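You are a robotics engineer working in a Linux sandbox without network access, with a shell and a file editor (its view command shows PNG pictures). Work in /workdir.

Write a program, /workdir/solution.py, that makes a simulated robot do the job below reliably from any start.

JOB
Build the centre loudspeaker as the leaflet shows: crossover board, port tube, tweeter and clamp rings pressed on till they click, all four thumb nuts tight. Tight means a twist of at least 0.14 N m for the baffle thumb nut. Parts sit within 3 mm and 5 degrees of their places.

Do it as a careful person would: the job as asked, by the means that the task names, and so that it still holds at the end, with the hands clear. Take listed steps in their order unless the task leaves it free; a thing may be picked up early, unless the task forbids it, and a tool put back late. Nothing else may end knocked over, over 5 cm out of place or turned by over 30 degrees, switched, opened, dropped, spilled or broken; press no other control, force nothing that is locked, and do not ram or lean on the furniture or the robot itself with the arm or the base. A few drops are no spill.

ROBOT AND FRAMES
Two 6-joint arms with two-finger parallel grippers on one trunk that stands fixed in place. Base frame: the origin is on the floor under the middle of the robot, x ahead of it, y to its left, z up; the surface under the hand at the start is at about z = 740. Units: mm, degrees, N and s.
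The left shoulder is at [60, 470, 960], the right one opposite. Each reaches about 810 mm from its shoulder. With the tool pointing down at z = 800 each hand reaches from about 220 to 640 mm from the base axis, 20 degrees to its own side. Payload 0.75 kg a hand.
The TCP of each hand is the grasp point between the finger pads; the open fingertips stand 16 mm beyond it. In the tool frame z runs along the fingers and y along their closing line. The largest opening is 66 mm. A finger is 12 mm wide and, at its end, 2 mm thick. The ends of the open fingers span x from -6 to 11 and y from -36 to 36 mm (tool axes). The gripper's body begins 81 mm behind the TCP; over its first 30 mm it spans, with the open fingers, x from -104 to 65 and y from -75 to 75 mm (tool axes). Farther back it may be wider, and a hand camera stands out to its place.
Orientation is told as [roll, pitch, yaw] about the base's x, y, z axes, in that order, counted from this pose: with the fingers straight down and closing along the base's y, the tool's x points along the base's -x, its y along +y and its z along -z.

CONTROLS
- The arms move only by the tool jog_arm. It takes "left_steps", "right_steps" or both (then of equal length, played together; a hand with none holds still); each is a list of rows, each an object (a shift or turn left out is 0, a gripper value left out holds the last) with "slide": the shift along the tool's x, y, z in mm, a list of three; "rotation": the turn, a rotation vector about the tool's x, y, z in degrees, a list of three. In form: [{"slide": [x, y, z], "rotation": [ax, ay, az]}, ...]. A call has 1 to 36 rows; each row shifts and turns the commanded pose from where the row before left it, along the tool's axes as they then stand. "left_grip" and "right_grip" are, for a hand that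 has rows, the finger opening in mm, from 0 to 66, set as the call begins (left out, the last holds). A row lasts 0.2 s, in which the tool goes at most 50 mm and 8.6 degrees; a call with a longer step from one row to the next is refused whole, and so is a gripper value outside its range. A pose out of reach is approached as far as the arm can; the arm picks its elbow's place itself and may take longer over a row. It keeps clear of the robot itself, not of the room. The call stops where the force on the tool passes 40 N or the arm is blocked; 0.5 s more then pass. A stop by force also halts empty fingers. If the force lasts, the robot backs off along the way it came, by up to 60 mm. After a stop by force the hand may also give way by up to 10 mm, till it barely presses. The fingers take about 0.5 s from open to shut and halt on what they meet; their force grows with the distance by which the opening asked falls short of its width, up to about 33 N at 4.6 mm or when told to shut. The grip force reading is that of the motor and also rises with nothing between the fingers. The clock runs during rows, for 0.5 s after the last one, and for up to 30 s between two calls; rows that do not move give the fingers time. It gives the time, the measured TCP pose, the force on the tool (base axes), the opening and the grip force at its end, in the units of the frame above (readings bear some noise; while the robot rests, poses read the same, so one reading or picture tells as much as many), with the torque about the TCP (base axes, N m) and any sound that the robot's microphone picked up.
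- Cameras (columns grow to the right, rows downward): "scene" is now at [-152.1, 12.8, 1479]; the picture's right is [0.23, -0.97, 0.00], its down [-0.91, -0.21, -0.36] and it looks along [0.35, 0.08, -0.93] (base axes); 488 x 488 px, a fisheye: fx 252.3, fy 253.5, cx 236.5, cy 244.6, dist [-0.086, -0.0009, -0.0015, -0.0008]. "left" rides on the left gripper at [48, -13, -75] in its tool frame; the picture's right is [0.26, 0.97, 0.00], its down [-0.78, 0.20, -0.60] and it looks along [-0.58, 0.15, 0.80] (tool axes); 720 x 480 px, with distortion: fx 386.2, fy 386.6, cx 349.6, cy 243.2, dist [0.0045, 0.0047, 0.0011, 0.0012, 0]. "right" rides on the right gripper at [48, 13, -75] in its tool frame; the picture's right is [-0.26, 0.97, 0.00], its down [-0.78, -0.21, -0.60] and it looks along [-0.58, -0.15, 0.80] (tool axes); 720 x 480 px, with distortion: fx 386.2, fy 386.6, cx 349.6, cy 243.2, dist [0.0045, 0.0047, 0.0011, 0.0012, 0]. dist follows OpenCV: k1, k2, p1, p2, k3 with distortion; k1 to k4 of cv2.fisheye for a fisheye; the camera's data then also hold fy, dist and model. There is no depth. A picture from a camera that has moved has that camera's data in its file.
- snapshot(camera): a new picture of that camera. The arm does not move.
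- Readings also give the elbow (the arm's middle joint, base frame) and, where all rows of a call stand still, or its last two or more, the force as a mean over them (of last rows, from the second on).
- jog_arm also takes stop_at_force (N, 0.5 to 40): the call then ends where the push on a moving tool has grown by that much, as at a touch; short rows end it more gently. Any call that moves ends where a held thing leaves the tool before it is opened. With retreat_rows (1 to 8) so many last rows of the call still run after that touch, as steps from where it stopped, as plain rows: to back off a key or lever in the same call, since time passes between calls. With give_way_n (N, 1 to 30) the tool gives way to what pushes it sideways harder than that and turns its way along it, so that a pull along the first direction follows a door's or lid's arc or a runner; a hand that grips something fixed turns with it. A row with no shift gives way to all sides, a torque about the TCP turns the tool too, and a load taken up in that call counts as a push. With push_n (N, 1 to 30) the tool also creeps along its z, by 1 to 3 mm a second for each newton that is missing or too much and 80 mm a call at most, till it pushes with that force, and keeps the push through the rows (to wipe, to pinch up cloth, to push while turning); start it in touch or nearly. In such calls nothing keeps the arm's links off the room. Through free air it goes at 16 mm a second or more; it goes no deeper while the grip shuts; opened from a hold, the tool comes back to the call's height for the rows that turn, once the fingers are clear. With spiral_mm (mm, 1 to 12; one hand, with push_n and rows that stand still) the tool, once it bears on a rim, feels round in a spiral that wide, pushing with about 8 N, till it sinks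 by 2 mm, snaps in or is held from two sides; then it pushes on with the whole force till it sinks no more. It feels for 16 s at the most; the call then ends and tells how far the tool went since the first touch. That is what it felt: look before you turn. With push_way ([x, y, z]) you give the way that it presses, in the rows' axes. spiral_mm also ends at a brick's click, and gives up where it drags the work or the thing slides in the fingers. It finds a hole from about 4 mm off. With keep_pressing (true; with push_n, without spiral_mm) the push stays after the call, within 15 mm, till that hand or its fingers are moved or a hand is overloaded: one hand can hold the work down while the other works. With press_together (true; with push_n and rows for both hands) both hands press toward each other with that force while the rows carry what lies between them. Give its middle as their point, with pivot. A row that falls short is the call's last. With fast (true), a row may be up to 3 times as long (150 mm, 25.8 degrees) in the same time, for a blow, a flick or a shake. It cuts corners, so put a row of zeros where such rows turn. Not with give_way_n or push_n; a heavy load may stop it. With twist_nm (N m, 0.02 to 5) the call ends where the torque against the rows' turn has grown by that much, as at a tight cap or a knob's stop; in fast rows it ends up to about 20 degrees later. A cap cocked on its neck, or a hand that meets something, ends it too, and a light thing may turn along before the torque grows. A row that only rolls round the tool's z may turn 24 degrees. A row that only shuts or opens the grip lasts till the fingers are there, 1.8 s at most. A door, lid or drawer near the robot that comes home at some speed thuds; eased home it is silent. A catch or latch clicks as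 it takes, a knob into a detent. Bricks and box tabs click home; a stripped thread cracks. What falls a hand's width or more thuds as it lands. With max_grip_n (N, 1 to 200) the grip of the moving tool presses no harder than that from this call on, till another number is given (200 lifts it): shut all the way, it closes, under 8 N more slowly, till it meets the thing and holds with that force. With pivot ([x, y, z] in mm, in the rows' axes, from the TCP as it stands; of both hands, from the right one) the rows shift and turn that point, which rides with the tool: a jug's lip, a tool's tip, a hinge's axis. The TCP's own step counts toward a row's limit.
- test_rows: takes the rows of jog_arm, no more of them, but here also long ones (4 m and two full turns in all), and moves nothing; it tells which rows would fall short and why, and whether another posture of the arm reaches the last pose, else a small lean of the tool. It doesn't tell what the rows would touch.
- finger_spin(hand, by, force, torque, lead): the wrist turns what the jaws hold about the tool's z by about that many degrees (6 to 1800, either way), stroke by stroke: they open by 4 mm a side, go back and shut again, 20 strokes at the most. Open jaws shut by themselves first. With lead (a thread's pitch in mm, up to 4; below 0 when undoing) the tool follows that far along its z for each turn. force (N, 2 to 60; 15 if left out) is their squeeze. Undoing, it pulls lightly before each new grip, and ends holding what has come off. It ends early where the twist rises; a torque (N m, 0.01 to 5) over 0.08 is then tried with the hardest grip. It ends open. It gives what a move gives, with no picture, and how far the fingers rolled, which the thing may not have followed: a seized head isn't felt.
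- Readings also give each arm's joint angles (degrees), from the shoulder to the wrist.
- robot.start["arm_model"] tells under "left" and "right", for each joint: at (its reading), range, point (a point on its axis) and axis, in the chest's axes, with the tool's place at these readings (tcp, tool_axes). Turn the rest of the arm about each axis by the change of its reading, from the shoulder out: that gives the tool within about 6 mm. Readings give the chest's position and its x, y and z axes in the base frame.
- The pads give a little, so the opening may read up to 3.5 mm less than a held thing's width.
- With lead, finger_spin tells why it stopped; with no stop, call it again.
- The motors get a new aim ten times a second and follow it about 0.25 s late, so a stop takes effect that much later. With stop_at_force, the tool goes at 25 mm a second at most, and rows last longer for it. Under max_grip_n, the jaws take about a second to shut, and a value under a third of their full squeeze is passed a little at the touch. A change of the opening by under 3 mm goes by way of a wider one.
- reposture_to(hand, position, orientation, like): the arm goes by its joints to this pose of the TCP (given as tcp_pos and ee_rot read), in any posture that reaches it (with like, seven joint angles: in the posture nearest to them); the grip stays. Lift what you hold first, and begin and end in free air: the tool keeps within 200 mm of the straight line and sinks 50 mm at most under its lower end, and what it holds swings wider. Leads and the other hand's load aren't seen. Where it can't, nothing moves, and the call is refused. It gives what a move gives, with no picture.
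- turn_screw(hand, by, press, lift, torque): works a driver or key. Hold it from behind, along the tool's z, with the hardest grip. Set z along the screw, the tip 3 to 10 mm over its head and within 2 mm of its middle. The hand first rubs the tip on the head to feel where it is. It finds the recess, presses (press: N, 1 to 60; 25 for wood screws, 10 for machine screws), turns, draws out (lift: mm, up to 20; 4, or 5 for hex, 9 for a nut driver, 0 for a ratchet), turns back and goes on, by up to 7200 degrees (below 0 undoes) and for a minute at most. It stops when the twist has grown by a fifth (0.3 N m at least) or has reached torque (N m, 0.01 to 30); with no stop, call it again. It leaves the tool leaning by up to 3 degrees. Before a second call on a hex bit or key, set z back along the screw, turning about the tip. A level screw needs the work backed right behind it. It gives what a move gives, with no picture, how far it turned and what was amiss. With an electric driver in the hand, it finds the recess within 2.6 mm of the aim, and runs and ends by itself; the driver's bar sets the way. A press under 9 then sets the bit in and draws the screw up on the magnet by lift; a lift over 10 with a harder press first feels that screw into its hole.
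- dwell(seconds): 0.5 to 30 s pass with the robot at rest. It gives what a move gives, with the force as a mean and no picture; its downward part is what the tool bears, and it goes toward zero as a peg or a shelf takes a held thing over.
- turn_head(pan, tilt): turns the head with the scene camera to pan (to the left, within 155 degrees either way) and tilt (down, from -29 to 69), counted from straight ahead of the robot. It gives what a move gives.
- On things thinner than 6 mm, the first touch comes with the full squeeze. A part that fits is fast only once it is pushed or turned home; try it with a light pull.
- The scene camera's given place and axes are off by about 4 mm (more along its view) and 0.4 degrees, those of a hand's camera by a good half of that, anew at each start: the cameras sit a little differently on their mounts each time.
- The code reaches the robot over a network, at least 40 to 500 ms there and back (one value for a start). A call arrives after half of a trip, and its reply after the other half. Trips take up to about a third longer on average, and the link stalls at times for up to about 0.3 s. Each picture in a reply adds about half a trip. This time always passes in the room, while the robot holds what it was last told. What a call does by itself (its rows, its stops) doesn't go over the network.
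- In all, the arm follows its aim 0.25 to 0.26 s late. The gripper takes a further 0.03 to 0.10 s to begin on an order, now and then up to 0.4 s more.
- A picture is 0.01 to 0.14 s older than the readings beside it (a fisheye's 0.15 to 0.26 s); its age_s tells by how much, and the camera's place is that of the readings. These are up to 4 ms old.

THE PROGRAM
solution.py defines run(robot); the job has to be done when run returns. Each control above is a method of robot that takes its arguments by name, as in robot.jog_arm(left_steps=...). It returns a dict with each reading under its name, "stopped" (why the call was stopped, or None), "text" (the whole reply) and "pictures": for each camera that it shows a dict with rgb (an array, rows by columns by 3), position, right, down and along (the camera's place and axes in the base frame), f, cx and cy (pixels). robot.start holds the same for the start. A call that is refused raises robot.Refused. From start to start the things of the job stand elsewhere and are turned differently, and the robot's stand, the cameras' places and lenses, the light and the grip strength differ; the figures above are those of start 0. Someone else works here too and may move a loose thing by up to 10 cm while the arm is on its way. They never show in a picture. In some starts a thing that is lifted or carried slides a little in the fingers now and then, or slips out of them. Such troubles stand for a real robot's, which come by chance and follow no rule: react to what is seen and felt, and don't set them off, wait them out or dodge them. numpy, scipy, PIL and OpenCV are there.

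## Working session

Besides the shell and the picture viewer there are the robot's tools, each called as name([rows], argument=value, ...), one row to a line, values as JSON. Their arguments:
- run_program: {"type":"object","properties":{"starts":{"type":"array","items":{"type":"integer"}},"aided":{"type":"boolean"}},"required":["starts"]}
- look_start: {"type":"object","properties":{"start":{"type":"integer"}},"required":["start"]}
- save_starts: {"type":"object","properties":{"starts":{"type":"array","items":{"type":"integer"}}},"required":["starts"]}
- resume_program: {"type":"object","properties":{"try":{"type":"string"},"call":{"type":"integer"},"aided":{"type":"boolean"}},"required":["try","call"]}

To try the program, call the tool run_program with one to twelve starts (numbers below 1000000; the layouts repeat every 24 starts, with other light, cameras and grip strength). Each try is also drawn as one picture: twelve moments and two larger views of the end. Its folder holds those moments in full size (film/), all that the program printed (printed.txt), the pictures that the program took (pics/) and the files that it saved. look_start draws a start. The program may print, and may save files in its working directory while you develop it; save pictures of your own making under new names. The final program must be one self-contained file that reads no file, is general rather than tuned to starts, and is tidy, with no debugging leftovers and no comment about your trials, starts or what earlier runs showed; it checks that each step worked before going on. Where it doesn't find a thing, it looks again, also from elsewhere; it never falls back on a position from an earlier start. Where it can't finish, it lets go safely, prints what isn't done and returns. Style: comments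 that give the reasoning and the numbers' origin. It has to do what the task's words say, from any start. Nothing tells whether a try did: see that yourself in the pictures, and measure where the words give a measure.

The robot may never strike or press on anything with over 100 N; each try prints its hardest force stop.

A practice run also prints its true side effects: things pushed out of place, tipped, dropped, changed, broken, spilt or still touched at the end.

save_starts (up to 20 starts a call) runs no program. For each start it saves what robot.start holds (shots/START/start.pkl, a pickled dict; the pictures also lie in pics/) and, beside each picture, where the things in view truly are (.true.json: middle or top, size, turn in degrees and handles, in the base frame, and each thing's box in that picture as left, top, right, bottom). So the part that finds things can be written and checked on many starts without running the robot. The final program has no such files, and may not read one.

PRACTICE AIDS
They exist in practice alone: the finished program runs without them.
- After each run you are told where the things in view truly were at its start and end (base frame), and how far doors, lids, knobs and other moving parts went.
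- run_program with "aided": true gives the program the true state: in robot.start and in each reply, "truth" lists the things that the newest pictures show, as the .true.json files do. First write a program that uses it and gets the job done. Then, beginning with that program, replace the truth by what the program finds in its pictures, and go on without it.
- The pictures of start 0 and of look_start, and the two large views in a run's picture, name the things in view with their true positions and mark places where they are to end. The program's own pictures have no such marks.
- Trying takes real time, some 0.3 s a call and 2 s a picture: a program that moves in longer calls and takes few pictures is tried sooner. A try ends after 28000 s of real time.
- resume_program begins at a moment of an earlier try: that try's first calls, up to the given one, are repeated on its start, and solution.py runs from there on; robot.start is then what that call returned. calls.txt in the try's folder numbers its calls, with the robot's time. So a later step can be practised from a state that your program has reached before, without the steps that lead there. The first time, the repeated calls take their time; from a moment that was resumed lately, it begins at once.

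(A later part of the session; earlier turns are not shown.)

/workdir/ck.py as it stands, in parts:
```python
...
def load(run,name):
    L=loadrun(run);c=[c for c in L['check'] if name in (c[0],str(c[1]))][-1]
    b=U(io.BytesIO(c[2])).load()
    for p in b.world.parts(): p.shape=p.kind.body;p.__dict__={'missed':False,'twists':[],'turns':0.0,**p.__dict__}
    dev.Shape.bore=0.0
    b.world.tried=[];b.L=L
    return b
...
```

```bash
cd /workdir && ls && ls runs 2>/dev/null | tail -30; cat sum.sh lg.sh at.sh
```

```text
at.sh
bak
base0.py
build.py
ck.py
dev.py
e1.py
e10.py
e11.py
e2.py
e3.py
e4.py
e5.py
e6.py
e7.py
e8.py
e9.py
ed.py
exp1.py
exp2.py
exp3.py
exp4.py
exp5.py
exp6.py
exp7.py
exp8.py
exp9.py
expF.py
expG.py
harness.py
kinsim.py
last.sh
lg.sh
lint.py
montage.py
pics
pr.py
raw.py
replay.py
runs
shots
show.py
showlog.py
solution.py
src
start0
sum.sh
t1.py
t10.py
t11.py
t12.py
t13.py
t14.py
t15.py
t16.py
t16b.py
t17.py
t18.py
t19.py
t2.py
t20.py
t21.py
t22.py
t23.py
t23b.py
t24.py
t25.py
t26.py
t27.py
t28.py
t29.py
t3.py
t30.py
t31.py
t32.py
t33.py
t34.py
t35.py
t36.py
t37.py
t38.py
t39.py
t4.py
t40.py
t41.py
t42.py
t43.py
t44.py
t45.py
t46.py
t47.py
t48.py
t49.py
t5.py
t50.py
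t51.py
t52.py
t53.py
t54.py
t55.py
t56.py
t57.py
t58.py
t59.py
t6.py
t60.py
t61.py
t62.py
t63.py
t64.py
t65.py
t66.py
t67.py
t68.py
t69.py
t7.py
t70.py
t71.py
t72.py
t73.py
t74.py
t75.py
t8.py
t9.py
tmp
tr.py
025_start14
025_start26
025_start28
025_start30
025_start31
025_start33
025_start34
025_start35
025_start39
025_start43
026_start29
026_start40
026_start41
026_start42
026_start44
026_start45
026_start46
026_start47
026_start59
026_start67
027_start24
027_start25
027_start27
027_start30
027_start31
027_start32
027_start36
027_start45
027_start46
027_start59
for d in /workdir/runs/$1_*; do echo "## $d"; grep -E "^Trying|^  at|^DONE|^END|Error|Stuck|Trouble|REFUSED|heard=[a-z]*(pop|thud|crack)|force on the tool|blocked" $d/out.txt | cut -c1-150 | tr '\n' '|' | sed 's/Trying again: //g; s/|  at/ @/g' | cut -c1-${2:-1200}; echo; grep STEP $d/out.txt | tail -1; done
# lg.sh RUN FROM TO [filter-out]
sed -n "/$2/,/$3/p" /workdir/runs/$1/out.txt | grep -vE "${4:-^$}" | sed 's/  */ /g; s/\[ /[/g; s/ \]/]/g; s/np.float64//g; s/-0\. /0 /g; s/0\. /0 /g; s/jog_arm stopped=//' | cut -c1-170
# at.sh RUN CALL BEFORE AFTER
grep -B$3 -A$4 "^  at $2\$" /workdir/runs/$1/out.txt | sed 's/  */ /g; s/\[ /[/g; s/ \]/]/g; s/jog_arm stopped=//' | cut -c1-${5:-120}
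```

```bash
cd /workdir && sh sum.sh 027 | cut -c1-220 | head -150; wc -l src/*
```

```text
## /workdir/runs/027_start24
the thumb nut is not between the fingers. @ 699|DONE|END calls 1397 MB 356 real 2446 cpu 214|

STEP clamp ring 1370
## /workdir/runs/027_start25
the thumb nut is not between the fingers. @ 537|DONE|END calls 1237 MB 308 real 2490 cpu 163|

STEP clamp ring 1211
## /workdir/runs/027_start27
DONE|END calls 1343 MB 305 real 2349 cpu 176|

STEP clamp ring 1308
## /workdir/runs/027_start30
the woofer is no longer where it lay. @ 1310|  [1418] jog_arm stopped=None heard=pop|DONE|END calls 1430 MB 311 real 2343 cpu 172|

STEP clamp ring 1377
## /workdir/runs/027_start31
the cabinet has slid away. @ 538|the woofer is no longer where it lay. @ 1247|DONE|END calls 1368 MB 310 real 2401 cpu 176|

STEP clamp ring 1314
## /workdir/runs/027_start32
  [226] jog_arm stopped=None heard=thud|the thumb nut is no longer where it lay. @ 806|    raise Stuck(f"a {kind.name} is nowhere to be seen")|<run_path>.Stuck: a woofer is nowhere to be seen|END calls 1395 MB 361 real 2

STEP woofer 1297
## /workdir/runs/027_start36
DONE|END calls 1291 MB 327 real 2321 cpu 195|

STEP clamp ring 1255
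## /workdir/runs/027_start45
DONE|END calls 1291 MB 305 real 2244 cpu 168|

STEP clamp ring 1242
## /workdir/runs/027_start46
the tweeter has turned too far in the fingers. @ 1080|the port tube is no longer where it lay. @ 1121|DONE|END calls 1347 MB 305 real 2302 cpu 181|

STEP clamp ring 1312
## /workdir/runs/027_start59
the thumb nut is no longer where it lay. @ 800|DONE|END calls 1304 MB 309 real 2332 cpu 173|

STEP clamp ring 1258
   143 src/a_geometry.py
   179 src/b_shapes.py
    75 src/c_kinematics.py
   302 src/d_view.py
    63 src/e_gripper.py
   238 src/f_parts.py
    86 src/g_calibration.py
   278 src/h_world.py
   310 src/i_arm.py
    92 src/j_grasps.py
   279 src/k_bench.py
   332 src/l_handling.py
   248 src/m_cabinet.py
   399 src/n_job.py
    37 src/o_steps.py
    13 src/z_run.py
  3074 total
```

```bash
cd /workdir && grep STEP runs/027_start32/out.txt; sed -n '/STEP woofer 1297/,$p' runs/027_start32/out.txt | sed 's/  */ /g' | cut -c1-170 | tail -120; ls runs/027_start32
```

```text
STEP crossover board 239
STEP window brace 276
STEP felt pad 316
STEP felt pad 358
STEP baffle 423
STEP thumb nut 453
STEP thumb nut 661
STEP thumb nut 804
STEP thumb nut 982
STEP tweeter 1164
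STEP port tube 1197
STEP woofer 1251
STEP woofer 1297
STEP woofer 1297
 close woofer [711. 187. 762.] 0.42 [(0.33, 72), (0.33, 72), (0.31, 72)] 1390
 close woofer [ 355. -584. 762.] 0.40 [(0.36, 72), (0.27, 72), (0.26, 72)] 1395
Traceback (most recent call last):
 File "solution.py", line 3125, in run
 try: body(REC)
 ~~~~^^^^^
 File "solution.py", line 3158, in body
 build(job,[(k,s) for k in KINDS for s in k.seats][len(job.world.fitted()):]);print('DONE');job.use(None)
 ~~~~~^^^^^^^^^^^^^^^^^^^^^^^^^^^^^^^^^^^^^^^^^^^^^^^^^^^^^^^^^^^^^^^^^^^^^^^
 File "solution.py", line 3057, in build
 persist(job, job.fit, *steps[0])
 ~~~~~~~^^^^^^^^^^^^^^^^^^^^^^^^^
 File "solution.py", line 3038, in persist
 return step(*arguments)
 File "solution.py", line 3020, in fit
 part = begun[0] if begun else self.insert(kind, seat)
 ~~~~~~~~~~~^^^^^^^^^^^^
 File "solution.py", line 2855, in insert
 part, take, leave = self.choose(kind, seat)
 ~~~~~~~~~~~^^^^^^^^^^^^
 File "solution.py", line 2668, in choose
 raise Stuck(f"a {kind.name} is nowhere to be seen")
<run_path>.Stuck: a woofer is nowhere to be seen

END calls 1395 MB 361 real 2714 cpu 404
calls.txt
film
film.png
log.pkl
out.txt
pics
printed.txt
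solution.py
```

```bash
cd /workdir && cat src/h_world.py
```

```text
# ----------------------------------------------------------------------------
# What is known to be on the bench, and finding the parts in pictures.
# ----------------------------------------------------------------------------

CELL = 56.0  # the bench is searched in squares of this size


class Trouble(Exception):
    """Something went wrong that another try may put right."""


class Stuck(Exception):
    """The job cannot go on."""


class Askew(Trouble):
    """A part is in the fingers, but not as it should be."""


class Lost(Trouble):
    """A part is not where it was believed to be."""

    def __init__(self, part, how):
        super().__init__(f"the {part.name} {how}")
        self.part = part


class Thing:
    def __init__(self, name, shape, pose):
        self.name = name
        self.shape = shape
        self.pose = pose
        self.seat = None  # its pose in the cabinet's frame, once it is fitted

    @property
    def middle(self):
        return apply(self.pose, np.mean(self.shape.bounds, 0))

    def distance(self, points, within=40.0):
        """The least distance of the points from the thing, up to a limit."""
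        local = apply(inv(self.pose), points)
        low, high = self.shape.bounds
        local = local[((local > low - within) & (local < high + within)).all(1)]
        return min(self.shape.distance(local).min(), within) if len(local) else within

    def outside(self, points):
        """How far points lie outside the box round the thing, seen from above."""
        frame = levelled(self.pose)
        corners = apply(inv(frame) @ self.pose, grid(*zip(*self.shape.bounds)))
        local = apply(inv(frame), points)
        return np.maximum(corners.min(0) - local, local - corners.max(0))[..., :2].max(-1)


class Part(Thing):
    def __init__(self, kind, pose):
        super().__init__(kind.name, kind.body, pose)
        self.kind = kind
        self.origin = pose  # where it was last taken from
        self.missed = False  # whether the fingers have once failed to get it
        self.turns = 0.0  # of a nut: how far it has been spun down its stud
        self.twists = []  # and what was felt in tightening it

    def distance(self, points, within=40.0):
        """As for any thing, less a berth round a tall part that could topple."""
        berth = max(self.kind.top - 30, 0) / 4 * (self.seat is None)
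        return super().distance(points, within + berth) - berth

    @property
    def upright(self):
        return tilt_of(self.pose) < 25


class World:
    def __init__(self):
        self.things = []
        self.trays = []
        self.cabinet = None
        self.tried = []  # the tool poses used in the present step
        self.edge = None  # a pose on the bench's front edge, x pointing inward

    def parts(self, kind=None):
        return [thing for thing in self.things
                if isinstance(thing, Part) and kind in (None, thing.kind)]

    def loose(self, kind=None):
        return [part for part in self.parts(kind) if part.seat is None]

    def fitted(self, kind=None):
        return [part for part in self.parts(kind) if part.seat is not None]

    def clearance(self, points, but=(), within=40.0):
        """The least distance of the points from the table and the things."""
        return min([points[:, 2].min() - TABLE, within]
                   + [thing.distance(points, within) for thing in self.things
                      if thing not in but])

    def from_kerbs(self, points):
        """How far points are from the trays' rims, nests and bars."""
        return np.min([tray.shape.distance(apply(inv(tray.pose), points.reshape(-1, 3)), 1)
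                       for tray in self.trays], axis=0).reshape(points.shape[:-1])

    @contextlib.contextmanager
    def supposing(self, more=(), less=()):
        """Plan for a while as if some things were there and others were not."""
        self.things = [thing for thing in self.things if thing not in less] + list(more)
        try:
            yield
        finally:
            self.things = [thing for thing in self.things if thing not in more] + list(less)

    def cover(self, *but):
        """The things that may hide another one, as View takes them."""
        return [(thing.shape, thing.pose) for thing in self.things
                if thing not in but and thing not in self.trays]

    def ground(self, places):
        """The points on which parts would rest at some places."""
        points = np.c_[np.asarray(places)[:, :2], np.full(len(places), TABLE)]
        for tray in self.trays:
            points[tray.outside(points) < 0, 2] += TRAY_FLOOR
        points[self.cabinet.outside(points) < -4, 2] += FRONT if self.fitted(BAFFLE) else FLOOR
        return points

    def inboard(self, points):
        """How far points lie from the bench's front edge."""
        return apply(inv(self.edge), points)[..., 0]

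    def cells(self, centre=(520, -20), radius=640):
        """The squares round a place, by default all that a hand can reach."""
        steps = np.arange(-(radius // CELL), radius // CELL + 1) * CELL
        cells = self.ground(centre[:2] + grid(steps, steps))
        return cells[(norm(cells[:, :2] - centre[:2]) <= radius)
                     & (self.inboard(cells) > -CELL / 2) & (distances(cells).min(0) < 810)]

    def guesses(self, kind, views, cells, tips, by_colour):
        """Likely poses of a kind of part in some cells, the likeliest first."""
        stances = [rz(yaw) @ lying(kind, tip) for tip in tips
                   for yaw in range(0, kind.period or (360 if tip % 180 else 1),
                                    30 if tip else 10)]
        spots = grid(*[span(-CELL / 2, CELL / 2, 3)] * 2)
        cover, found = self.cover(), []
        corners = (cells[:, None] + grid(*[(-CELL * 0.8, 0, CELL * 0.8)] * 2, [kind.top]))
        details = np.array([view.detail(corners.reshape(-1, 3), cover).reshape(-1, 9)
                            for view in views])
        for cell, detail in zip(cells, (details.mean(2) * (details > 0).mean(2) ** 2).T):
            places = self.ground(cell[:2] + spots)
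            steps = np.c_[places - cell, np.zeros((len(spots), 3))]
            looks = 2 * (self.inboard(places) < 0)
            for view in (views[n] for n in np.argsort(-detail)[:6] if detail[n]):
                # Each place is judged in the two best pictures that show it.
                open_to_view = (looks < 2) & view.shows(places + EZ * kind.top * 0.7, cover)
                looks += open_to_view
                for stance in stances * bool(open_to_view.any()):
                    pose, some = shift(*cell) @ stance, steps[open_to_view]
                    if by_colour:
                        some = some[view.painted(
                            apply(pose, kind.face) + some[:, None, :3],
                            kind.paint).mean(1) > 0.55]
                    if len(some):
                        scores = view.rank(kind.shape, pose, some, blur=1.3, most=90,
                                           full=0.025)
                        found.append((scores.max(), moved(pose, some[scores.argmax()])))
        poses = []
        for _, pose in sorted(found, key=lambda guess: -guess[0]):
            if all(norm(pose[:3, 3] - other[:3, 3]) > 12
                   or abs(tilt_of(pose) - tilt_of(other)) > 10 for other in poses):
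                core = apply(pose, kind.face * (0.7, 0.7, 0.5))
                if all(part.distance(core) > 0 for part in self.parts()):
                    poses.append(pose)
            if len(poses) == 8 * (len(kind.seats) + len(tips)):
                break
        return poses

    def sightings(self, kind, views, cells, tips=(0,), by_colour=True):
        """Fits of what may be parts of a kind, the best first."""
        return sorted((fit_in_all(views, kind.shape, pose, leeway(kind, pose, 2.5),
                                  self.cover())
                       for pose in self.guesses(kind, views, cells, tips, by_colour)),
                      key=lambda fit: -fit.share)

    def brass_spots(self, views, cells):
        """The middles of patches of brass, about a nut's size, in some cells."""
        spots = []
        for view in views:
            mask = np.uint8(brassy(tints(view.rgb) / view.wood) & view.free)
            *_, boxes, centres = cv2.connectedComponentsWithStats(
                cv2.morphologyEx(mask, cv2.MORPH_OPEN, np.ones((3, 3))))
            for box, centre in zip(boxes[1:], centres[1:]):
                spot = view.on_level(centre, TABLE + FRONT + 7)
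                for _ in range(2):
                    spot = view.on_level(centre, self.ground(spot)[0, 2] + 7)
                size = box[2:4] / view.focal * apply(inv(view.camera), spot[0])[2]
                if (size.min() > 12 and size.max() < 45 and norm(cells - spot).min() < 2 * CELL
                        and all(norm(spot[0] - other) > 8 for other in spots)):
                    spots.append(spot[0])
        return spots

    def nuts_at(self, views, spot):
        """For each way a nut can lie, how well it covers the brass at a spot, and its pose.

        A nut has too few edges to tell it from a shadow or a plug by them.
        """
        foot, cover = shift(*self.ground([spot])[0]), self.cover(*self.parts(NUT))
        details = [view.detail(spot + around(9, 0), cover).min() for view in views]
        patches = [BrassPatch(views[n], spot) for n in np.argsort(details)[-3:]
                   if details[n] > 0.6 * max(details)]
        if not any(patch.brass.any() for patch in patches):
            return [(0.0, foot)]

        def in_all(stance):
            overlaps, poses = zip(*(patch.cover_with(foot @ stance) for patch in patches))
            return np.mean(overlaps), np.average(poses, axis=0, weights=np.add(overlaps, 1e-6))

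        return [max((in_all(rz(yaw) @ lying(NUT, tip))
                     for yaw in range(0, 360 if tip % 180 else 1, 10)),
                    key=lambda found: found[0]) for tip in (0, *NUT.tips)]


def brassy(tints):
    """Brass has less blue than wood and more green than orange; glare pales it."""
    green, blue = tints[..., 1], tints[..., 2]
    return (blue < 0.82 + 1.8 * np.maximum(green - 1, 0)) & (green > 0.77) & (green < 1.35)


class BrassPatch:
    """The brass that a picture shows at a spot, on a sheet that faces the camera."""

    def __init__(self, view, spot):
        self.eye, self.ray = view.camera[:3, 3], view.camera[:3, 3] - spot
        across = span(-24, 24, 0.8)
        self.points = spot + grid(across, across) @ rot(swing(EZ, self.ray))[:3, :2].T
        sheet = np.uint8(brassy(view.tints_at(self.points))).reshape(len(across), -1)
        middle = [outline for outline in cv2.findContours(
            sheet, cv2.RETR_EXTERNAL, cv2.CHAIN_APPROX_NONE)[0]
            if cv2.pointPolygonTest(outline, [len(across) / 2] * 2, True) > -4]
        self.brass = cv2.drawContours(0 * sheet, middle, -1, 1, cv2.FILLED).ravel() > 0

    def cover_with(self, pose):
        """Slide a nut onto the brass; returns their overlap and the nut's pose."""
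        for _ in range(2):
            covered = NUT.body.hides(apply(inv(pose), 2 * self.points - self.eye),
                                     apply(inv(pose), self.eye), 0)
            if not (covered.any() and self.brass.any()):
                return 0.0, pose
            step = self.points[self.brass].mean(0) - self.points[covered].mean(0)
            pose = shift(*step - self.ray * step[2] / self.ray[2]) @ pose
        return (covered & self.brass).sum() / (covered | self.brass).sum(), pose


def lying(kind, tip):
    """The pose of a part that is tipped by an angle and rests on the origin."""
    middle = apply(ry(tip), EZ * kind.top / 2)
    lowest = apply(ry(tip), kind.body.samples[:, :3])[:, 2].min() if tip else 0
    return shift(-middle[0], 0, -lowest) @ ry(tip)


def leeway(kind, pose, aside, height=0.7, tilt=0.2):
    """How far a part may be from a pose; a round one's own turn is no matter."""
    turns = kind.period or 20 < tilt_of(pose) < 160
    return aside, aside, height, tilt, tilt, 2 * aside if turns else 0.01


def placed(places, points):
    """Points of a thing for many of its places (x, y, yaw) at once."""
    points = np.asarray(points, float)
    flat = (places[:, :1] + 1j * places[:, 1:2] + np.exp(1j * np.radians(places[:, 2:]))
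            * (points[:, 0] + 1j * points[:, 1]))
    return np.stack([flat.real, flat.imag, np.full(flat.shape, TABLE)], -1)


def place_of(pose):
    return np.array([*pose[:2, 3], heading(pose[:, 0])])


def pose_of(place):
    return flat_pose(*place[:2], TABLE, place[2])
```

```bash
cd /workdir && cat src/k_bench.py; cat tr.py; python3 tr.py 027_start32 woofer 0 100 220 230 500 900 1100 1200 1250 1296 1310 1350 1394
```

```text
# ----------------------------------------------------------------------------
# Getting to know the bench: the large things, the arms' errors, the parts.
# ----------------------------------------------------------------------------


class Bench:
    def __init__(self, robot):
        self.robot = robot
        self.world = World()
        self.calibration = Calibration({
            side: inv(read_pose(side, robot.start))
            @ View(robot.start["pictures"][side]).given for side in SIDES})
        self.arms = [Arm(robot, side, self.calibration, self.world) for side in SIDES]
        self.cabinet = None
        self.station = None  # the place where the cabinet is worked on
        self.head_error = np.eye(4)  # takes what the head sees to where the hands see it
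        self.views = []  # pictures that still show the loose parts as they lie
        self.dice = np.random.default_rng(1)  # so that no two searches are alike
        self.busy = None  # the arm that is not parked

    def use(self, arm):
        """Make room for an arm."""
        if self.busy not in (None, arm):
            self.busy.park()
        self.busy = arm
        return arm

    def head_view(self, pan=0, tilt=48):
        self.use(None)
        self.robot.turn_head(pan=pan, tilt=tilt)
        self.robot.dwell(seconds=0.5)
        return View(self.robot.snapshot(camera="scene")["pictures"]["scene"])

    def find_large_things(self):
        for arm in self.arms:
            arm.find_fingers([View(self.robot.start["pictures"][arm.side])])
            arm.park()
        wanted = {
            "cabinet": (rim_shape(), (300, 700), (-300, 400), (-90, 85)),
            "driver tray": (tray_shape(135, 125, NESTS), (350, 650), (-550, 0),
                            (-25, 25)),
            "panel tray": (tray_shape(150, 140, bars=BARS), (350, 650), (150, 650), (-25, 25)),
            "leaflet": (leaflet_shape(), (550, 900), (-250, 400), (-25, 25)),
            "front edge": (edge_shape(), (170, 390), (0, 0), (-5, 5))}
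        found = {}
        for pan, tilt in ((0, 48), (15, 40), (-15, 56)):
            view = self.head_view(pan, tilt)
            for name in wanted.keys() - found.keys():
                shape, *region = wanted[name]
                fit = view.scan(shape, TABLE, *region)
                if fit.good(0.45):
                    found[name] = Thing(name, shape, fit.pose)
            if len(found) == len(wanted):
                break
        else:
            raise Trouble(f"not to be seen: {', '.join(wanted.keys() - found.keys())}")
        self.world.edge = found.pop("front edge").pose
        self.world.things = [found[name] for name in wanted if name in found]
        self.world.trays = [found["driver tray"], found["panel tray"]]
        x, y = found["panel tray"].pose[:2, 3]
        self.world.things.append(Part(BAFFLE, view.scan(
            BAFFLE.shape, TABLE + BAR_TOP, (x - 60, x + 60), (y - 120, y + 120),
            (-25, 25)).pose))
        self.cabinet = self.world.cabinet = found["cabinet"]
        self.cabinet.shape = CABINET

    def cabinet_vantages(self, arm):
        """Poses that show much of the cabinet, high enough for any error."""
        poses = []
        for x, yaw, tilt, distance in grid((-70, 0, 70), span(-140, 140, 35),
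                                           (-10, 15, 40), (230, 300)):
            pose = arm.facing(apply(self.cabinet.pose, (x, 0, 40)), yaw, tilt,
                              distance, (350, 180))
            eye = apply(inv(self.cabinet.pose) @ pose, arm.mount[:3, 3])
            if (arm.reaches(pose, -15) and abs(eye[1]) < 0.6 * eye[2]
                    and arm.points(pose)[:, 2].min() > CRUISE
                    and self.world.clearance(arm.points(pose), within=50) >= 50):
                poses.append(pose)
        return poses

    def calibrate(self):
        """Look at the cabinet from the poses that tell most about each arm."""
        seen_by_head = self.cabinet.pose
        landmark = None
        for arm in self.arms:
            self.use(arm)
            poses, views = self.cabinet_vantages(arm), []

            def news(pose):
                """What a picture from a pose would tell, less the way there."""
                joints = inverse(arm.side, pose)
                doubt = self.calibration.spread(arm.side, joints,
                                                self.cabinet.pose[:3, 3])
                return (np.linalg.slogdet(doubt + covariance(3 * SIGHTING_SPREAD))[1]
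                        * bool(views) - np.abs(joints - arm.joints).max() / 300)

            for _ in range(min(14, len(poses))):
                arm.travel(poses.pop(int(np.argmax([news(pose) for pose in poses]))))
                view = arm.look()
                doubt = self.calibration.spread(arm.side, arm.joints,
                                                self.cabinet.pose[:3, 3])
                # The head cannot tell the cabinet's two ends apart.
                turns, own = ((0, 180), 8) if landmark is None else ((0,), 2)
                doubt += covariance((own, own, 2, 0.5, 0.5, 1))
                fits = sorted((view.locate(CABINET, self.cabinet.pose @ rz(turn),
                                           doubt, tries=6) for turn in turns),
                              key=lambda fit: -fit.share)
                if not fits[0].good(0.62, 120) or any(
                        fit.share > fits[0].share - 0.08 for fit in fits[1:]):
                    continue
                if landmark is None:
                    if fits[0].pose[:3, 0] @ seen_by_head[:3, 0] < 0:
                        seen_by_head = seen_by_head @ rz(180)
                    landmark = self.calibration.new_landmark(seen_by_head)
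                self.calibration.add(landmark, view, fits[0])
                self.cabinet.pose = self.calibration.landmarks[landmark]
                views.append(view)
                if len(views) == 8:
                    break
            if len(views) < 4:
                raise Trouble(f"the {arm.side} hand does not make out the cabinet")
            arm.find_fingers(views)
            arm.sample.wood = wood_in(views)
            for view in views:
                view.wood = arm.sample.wood
            self.views += views
        for view in self.views:
            view.camera = self.calibration.camera(view.side, view.joints)
        # What the head saw is off by as much as it was for the cabinet.
        self.head_error = shift(*(self.cabinet.pose - seen_by_head)[:3, 3])
        self.world.edge = self.head_error @ self.world.edge
        for thing in self.world.things:
            if thing is not self.cabinet:
                thing.pose = self.head_error @ thing.pose

    def survey(self, points, targets, ranges, need, most):
        """Pictures that together show points in as much detail as is needed.

        The hands face some of the targets from one of the ranges, no lower
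        than clears all that may stand on the bench, and take most pictures at
        the most. Straight from above, heights do not show and brass glares.
        """
        options = []
        for arm, target, distance, yaw, tilt in itertools.product(
                self.arms, targets, ranges, span(-150, 150, 50), (-20, 0, 20, 42)):
            pose = arm.facing(target, yaw + self.dice.uniform(-20, 20),
                              tilt + self.dice.uniform(-8, 8), distance)
            height = (pose @ arm.mount)[2, 3] - target[2]
            if height < 0.95 * distance and arm.reaches(pose, -10):
                hand = arm.points(pose)
                if (hand[:, 2].min() > TABLE + min(distance / 3, 120)
                        and self.world.clearance(hand) > 25):
                    options.append((arm, pose, arm.preview(pose).detail(
                        points, self.world.cover())))
        lack, chosen = np.full(len(points), need), []
        while options and len(chosen) < most:
            # No one picture counts for more than half of what a point needs.
            gains = [np.minimum(np.minimum(detail, need / 2), lack) for *_, detail in options]
            best = np.argmax([gain.sum() * (1.3 if option[0] is self.busy else 1)
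                              for gain, option in zip(gains, options)])
            if gains[best].mean() < 0.008 * need:
                break
            lack -= gains[best]
            chosen.append(options.pop(best)[:2])
        views = []
        while chosen:
            arm, pose = chosen.pop(int(np.argmin([
                np.abs(inverse(arm.side, pose) - arm.joints).max() + 999 * (arm is not self.busy)
                for arm, pose in chosen])))
            self.use(arm).travel(pose, grip=OPEN)
            views.append(arm.look())
        return views

    def look_closely(self, point, size, most=2):
        """Some pictures from near by of a thing of that size."""
        points = point + grid(*[(-size / 2, 0, size / 2)] * 2, [0])
        return self.survey(points, [point], np.add((150, 185, 230), size / 2), 3.0 * most, most)

    def sight(self, kind, cells, tips=(0,), by_colour=True):
        """Add the missing parts of a kind that are seen in some cells."""
        checked = []
        for fit in self.world.sightings(kind, self.views, cells, tips, by_colour):
            if len(self.world.parts(kind)) == len(kind.seats) or not fit.good(0.4):
                break
            middle = Part(kind, fit.pose).middle
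            if (any(norm(middle - other) < 20 for other in checked)
                    or any(part.distance(middle[None]) < 2 for part in self.world.parts())):
                continue
            checked.append(middle)
            # Other things reach shares of about 0.65 from afar.
            if fit.share < 0.78 or any(tips):
                self.views += self.look_closely(middle, kind.size)
                close = self.world.sightings(kind, self.views, self.world.ground([middle]),
                                             {0, *tips}, by_colour)
                print('  close', kind.name, middle.round(), '%.2f' % fit.share, [(round(c.share, 2), round(tilt_of(c.pose))) for c in close[:3]], N())  #DBG
                if not close or not close[0].good(0.62):
                    continue
                fit = close[0]
            self.world.things.append(Part(kind, fit.pose))

    def sight_nuts(self, cells):
        """Add the missing nuts that are seen in some cells."""
        def likeness(found):
            overlap, pose = found
            return overlap + 0.5 * fit_in_all(self.views, NUT.shape, pose, leeway(NUT, pose, 1),
                                              self.world.cover(), 2).share

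        spots = [(max(overlap for overlap, _ in self.world.nuts_at(self.views, spot)), spot)
                 for spot in self.world.brass_spots(self.views, cells)]
        for overlap, spot in sorted(spots, key=lambda found: -found[0]):
            if NUT not in self.missing() or overlap < 0.62:
                break
            if all(part.distance(spot[None]) > 3 for part in self.world.parts()):
                self.views += self.look_closely(spot, NUT.size)
                print('  close nut', spot.round(), '%.2f' % overlap, ['%.2f+%.2f' % (f[0], 2 * (likeness(f) - f[0])) for f in self.world.nuts_at(self.views, spot)], N())  #DBG
                best = max(self.world.nuts_at(self.views, spot), key=likeness)
                # From near by, a nut's likeness is over 1.2 and a brass plug's 1.05.
                if likeness(best) > 1.12:
                    self.world.things.append(Part(NUT, best[1]))

    def find_parts(self):
        """Look all over the bench until every loose part is found."""
        cells = self.world.cells()
        # Without their colour, the bays inside the cabinet would pass for pads.
        outside = cells[self.cabinet.outside(cells) > 0]
        baffle, = self.world.parts(BAFFLE)
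        for attempt in range(3):
            self.views += self.survey(cells + 10 * EZ, cells[attempt::5], [330], 1.7, 14)
            for tray in self.world.trays:
                fit = fit_in_all(self.views, tray.shape, tray.pose,
                                 (5, 5, 0.1, 0.01, 0.01, 1), self.world.cover())
                tray.pose = fit.pose if fit.good(0.4) else tray.pose
            baffle.pose = max((fit_in_all(self.views, baffle.shape, baffle.pose @ rz(turn),
                                          (10, 8, 0.5, 0.1, 0.1, 2)) for turn in (0, 180)),
                              key=lambda fit: fit.share).pose
            self.sight_missing(cells if attempt < 2 else outside, by_colour=attempt < 2)
            if not self.missing():
                return

    def sight_missing(self, cells, by_colour=True):
        for tipped in (False, True):
            # The grey pads stand out least, so all that could pass for one comes first.
            for kind in sorted(self.missing(), key=lambda kind: kind is PAD):
                if kind is not NUT and (kind.tips or not tipped):
                    self.sight(kind, cells, kind.tips if tipped else (0,), by_colour)
        if NUT in self.missing():
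            self.sight_nuts(cells)

    def find_again(self, part):
        """Forget where a part was, and look for it ever farther round there."""
        self.world.things.remove(part)
        count = len(self.world.parts(part.kind))
        self.views = []
        for radius in (130, 260):
            cells = self.world.cells(part.middle, radius)
            self.views += self.survey(cells + 10 * EZ, cells[::len(cells) // 15 + 1],
                                      [280], 2.0, 7)
            self.sight_missing(cells)
            if len(self.world.parts(part.kind)) > count:
                return

    def recheck(self, parts):
        """See that some loose parts still lie where they were last seen."""
        middles = np.array([part.middle for part in parts])
        tops = np.array([part.middle + EZ * (part.kind.top / 2 + 6) for part in parts])
        views = self.survey(tops, middles, [290], 2.0, 5) if parts else []
        for part in parts:
            cover = self.world.cover(part)
            if any(view.detail(part.middle[None], cover)[0] > 0.7 for view in views):
                fit = fit_in_all(views, part.kind.shape, part.pose,
                                 leeway(part.kind, part.pose, 2), cover)
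                print('  recheck', part.name, '%.2f' % fit.share, fit.count)  #DBG
                if not fit.good(0.45, 10):
                    raise Lost(part, "has been moved")

    def missing(self):
        return [kind for kind in KINDS if len(self.world.parts(kind)) < len(kind.seats)]


"""tr.py RUN NAME N... : truth of things at calls"""
import pickle,sys
L=pickle.load(open(f'runs/{sys.argv[1]}/log.pkl','rb'))['log']
for n in sys.argv[3:]:
    print(n,[(t['centre'],t['tilt'],t['yaw']) for t in L[int(n)][2].get('truth') or [] if sys.argv[2] in t['name']])
0 [([342.0, 105.0, 761.0], 0, -114.0), ([612.0, -223.0, 761.0], 0, -48.0)]
100 [([313.0, 175.0, 761.0], 0, -110.0), ([612.0, -223.0, 761.0], 0, -48.0)]
220 [([313.0, 175.0, 761.0], 0, -110.0), ([612.0, -223.0, 761.0], 0, -48.0)]
230 [([90.0, 149.0, 68.0], 75, -94.0), ([612.0, -223.0, 761.0], 0, -48.0)]
500 [([89.0, 149.0, 68.0], 75, -94.0), ([612.0, -223.0, 761.0], 0, -48.0)]
900 [([89.0, 149.0, 68.0], 75, -94.0), ([612.0, -223.0, 761.0], 0, -48.0)]
1100 [([89.0, 149.0, 68.0], 75, -94.0), ([612.0, -223.0, 761.0], 0, -48.0)]
1200 [([89.0, 149.0, 68.0], 75, -94.0), ([612.0, -223.0, 761.0], 0, -48.0)]
1250 [([89.0, 149.0, 68.0], 75, -94.0), ([612.0, -223.0, 761.0], 0, -48.0)]
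1296 [([89.0, 149.0, 68.0], 75, -94.0), ([284.0, 93.0, 811.0], 0, -64.0)]
1310 [([88.0, 149.0, 68.0], 75, -94.0), ([284.0, 93.0, 811.0], 0, -64.0)]
1350 [([88.0, 149.0, 68.0], 75, -94.0), ([284.0, 93.0, 811.0], 0, -64.0)]
1394 [([88.0, 149.0, 68.0], 75, -94.0), ([284.0, 93.0, 811.0], 0, -64.0)]
```

View /workdir/runs/027_start32/film.png

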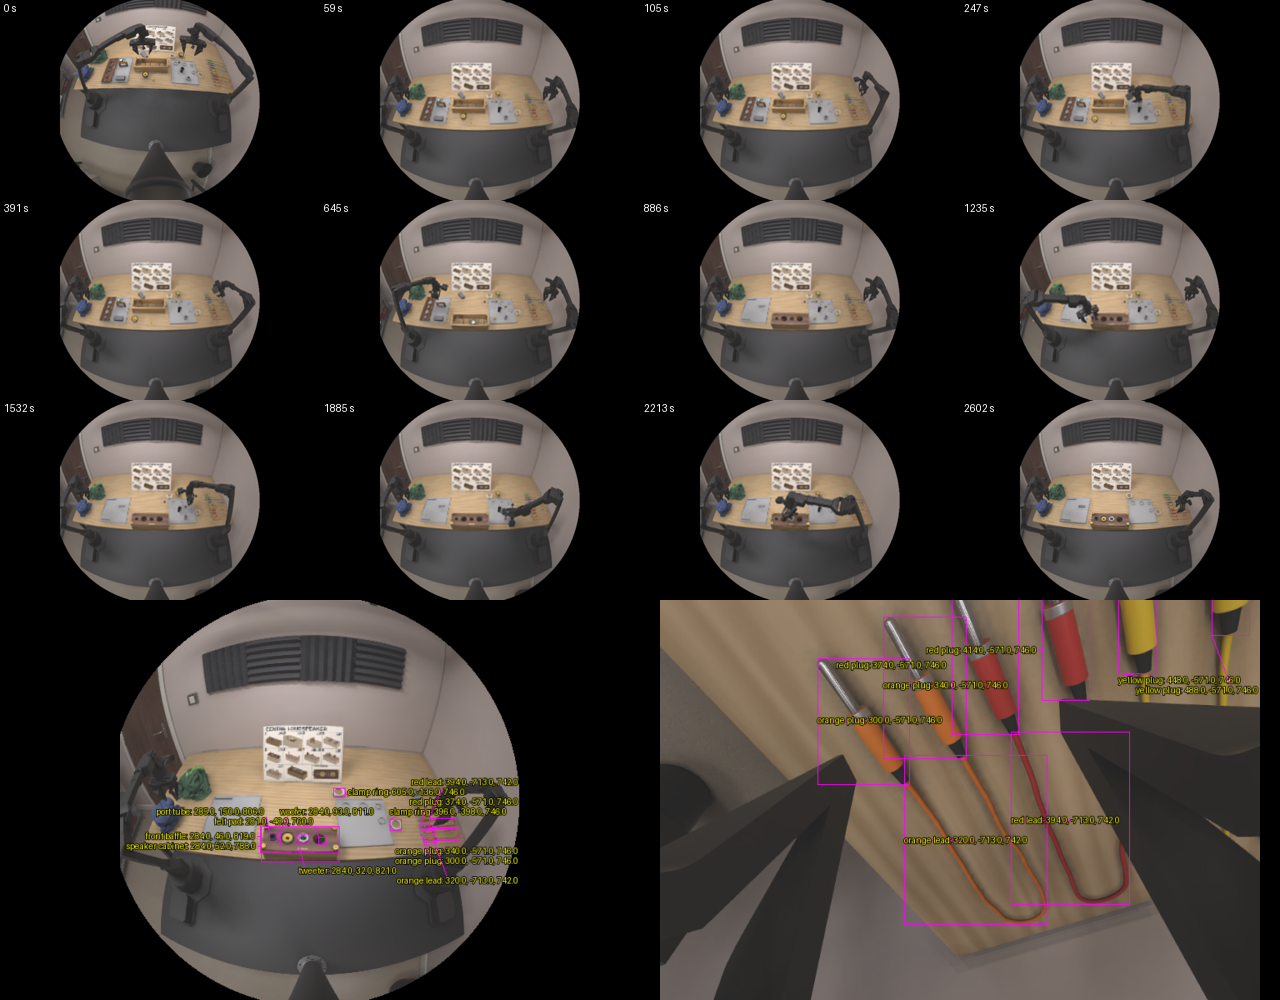

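```bash
cd /workdir && sed -n '1,/STEP crossover/p' runs/027_start32/out.txt | sed 's/  */ /g' | cut -c1-170 | tail -70; python3 - <<'E'
import pickle
L=pickle.load(open('runs/027_start32/log.pkl','rb'))['log']
last=None
for n in range(0,240):
    t=[(t['centre']) for t in L[n][2].get('truth') or [] if 'woofer' in t['name']]
    if t and t!=last: print(n,L[n][0],t); last=t
E
cat runs/027_start32/printed.txt | tail -5
```

```text
== checkpoint find_large_things call 5 real 23
== checkpoint calibrate call 40 real 111
 close woofer [346. 106. 761.] 0.78 [(0.45, 0)] 73
 close woofer [ 618. -222. 761.] 0.56 [(0.8, 0)] 78
 close nut [310. 38. 747.] 0.97 ['0.98+0.87', '0.92+0.43', '0.86+0.37', '0.95+0.48'] 82
 close nut [533. -82. 747.] 0.95 ['0.95+0.77', '0.92+0.60', '0.87+0.47', '0.96+0.81'] 86
 close nut [ 526. -199. 753.] 0.92 ['0.86+0.83', '0.88+0.35', '0.88+0.45', '0.90+0.42'] 90
 close nut [478. -93. 747.] 0.88 ['0.79+0.55', '0.80+0.43', '0.90+0.81', '0.82+0.52'] 94
 close woofer [346. 106. 761.] 0.45 [] 127
 close woofer [ 396. -582. 762.] 0.43 [(0.34, 72), (0.25, 72), (0.25, 180)] 160
 close woofer [ 502. -583. 762.] 0.40 [(0.37, 72), (0.3, 72), (0.24, 72)] 164
== checkpoint find_parts call 164 real 812
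 baffle [434. 471. 763.] tilt 0 ('err', array([4.2, 1.2, 1.5]), 0, 0.0)
 crossover board [541. 371. 757.] tilt 0 ('err', array([4.9, 1.1, 0.3]), 0, -0.3)
 window brace [467. 331. 778.] tilt 0 ('err', array([4.6, 0.8, 0.3]), 0, -0.1)
 tweeter [ 341. -262. 759.] tilt 0 ('err', array([5.2, 0.5, 1. ]), 0, 0)
 port tube [ 415. -208. 773.] tilt 0 ('err', array([ 5.1, -0.3, 0.2]), 0, 0)
 woofer [ 618. -222. 762.] tilt 0 ('err', array([5.6, 0.5, 1. ]), 0, 0)
 clamp ring [ 610. -135. 746.] tilt 0 ('err', array([4.8, 0.7, 0.1]), 0, 0)
 clamp ring [ 401. -397. 746.] tilt 0 ('err', array([5.3, 0.7, 0.4]), 0, 0)
 felt pad [612. 148. 751.] tilt 0 ('err', array([ 5.3, 0.2, -0.1]), 0, 0.6)
 felt pad [324. 330. 758.] tilt 0 ('err', array([ 4.3, -0. , 0.5]), 0, 0.4)
 thumb nut [311. 38. 747.] tilt 0 ('err', array([ 4.3, -0.3, -0.2]), 0, 0)
 thumb nut [533. -84. 747.] tilt 180 ('err', array([ 5.1, 1.4, -0.2]), 180, 0)
 thumb nut [ 525. -197. 753.] tilt 0 ('err', array([ 5.2, 0.1, -0.2]), 0, 0)
 thumb nut [477. -94. 750.] tilt 90 ('err', array([4.9, 0.5, 0. ]), 90, 0)
carry thumb nut [311. 38. 747.] 0 -> [ 330. -161. 746.] 0 164
 watch 0.85 111 [-0.3 -0. -0.2 -0. ] 166
 watch 0.80 104 [ 0.1 -0. -0.1 0. ] 169
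 pick thumb nut right lean 0 gap 42.0 miss [-0. -0.2 0.9] 173
 hold 0.51 0.78 62 gap 18.8 [ 0.2 -0.1 -0.8 0. 0.6 0. ] 176
 hold 0.88 0.88 70 gap 18.8 178
carry thumb nut [477. -94. 750.] 90 -> [ 456. -280. 753.] 65 183
 watch 0.76 114 [ 0.1 -0.5 -0. -0.1] 185
 watch 0.69 105 [0.1 0.1 0.2 0.1] 188
 pick thumb nut right lean 20 gap 33.0 miss [0.3 0.8 0.8] 192
 hold 0.51 0.70 71 gap 18.6 [ 0.6 0.1 -0.5 0.1 -1.4 -0.2] 195
 hold 0.55 0.74 73 gap 18.6 [ 0.1 -0.2 0.8 -0.1 2.7 0.2] 197
 recheck port tube 0.94 251
 recheck clamp ring 0.90 169
 recheck felt pad 0.96 243
 recheck felt pad 0.93 121
 recheck thumb nut 0.82 233
 recheck thumb nut 0.88 235
 cab 0.96 241 [ 0.1 -0. -0.1 0. ]
 cab 0.89 133 [-0.5 0.3 -0.3 -0.3]
 cab 0.87 131 [-0.4 -0.8 -0.4 -0. ]
 cab 0.89 132 [-0.1 -0.9 -0.5 0.1]
 [226] jog_arm stopped=None heard=thud
 cab 0.88 130 [-0. -1.1 -0.6 0.2]
 cab 0.89 564 [-1.3 0.5 -0. 0.1]
 cab 0.88 391 [ 0.4 -0.2 0.5 0.1]
 cab 0.86 448 [-0.1 -0.2 0. -0.1]
 cab 0.88 451 [-0.2 -0.4 0.3 0. ]
== checkpoint draw_near call 239 real 915
STEP crossover board 239
0 start [[342.0, 105.0, 761.0], [612.0, -223.0, 761.0]]
70 jog_arm [[321.0, 156.0, 761.0], [612.0, -223.0, 761.0]]
71 snapshot [[318.0, 163.0, 761.0], [612.0, -223.0, 761.0]]
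72 jog_arm [[313.0, 175.0, 761.0], [612.0, -223.0, 761.0]]
222 jog_arm [[286.0, 174.0, 761.0], [612.0, -223.0, 761.0]]
224 jog_arm [[247.0, 174.0, 761.0], [612.0, -223.0, 761.0]]
226 jog_arm [[90.0, 149.0, 68.0], [612.0, -223.0, 761.0]]
```

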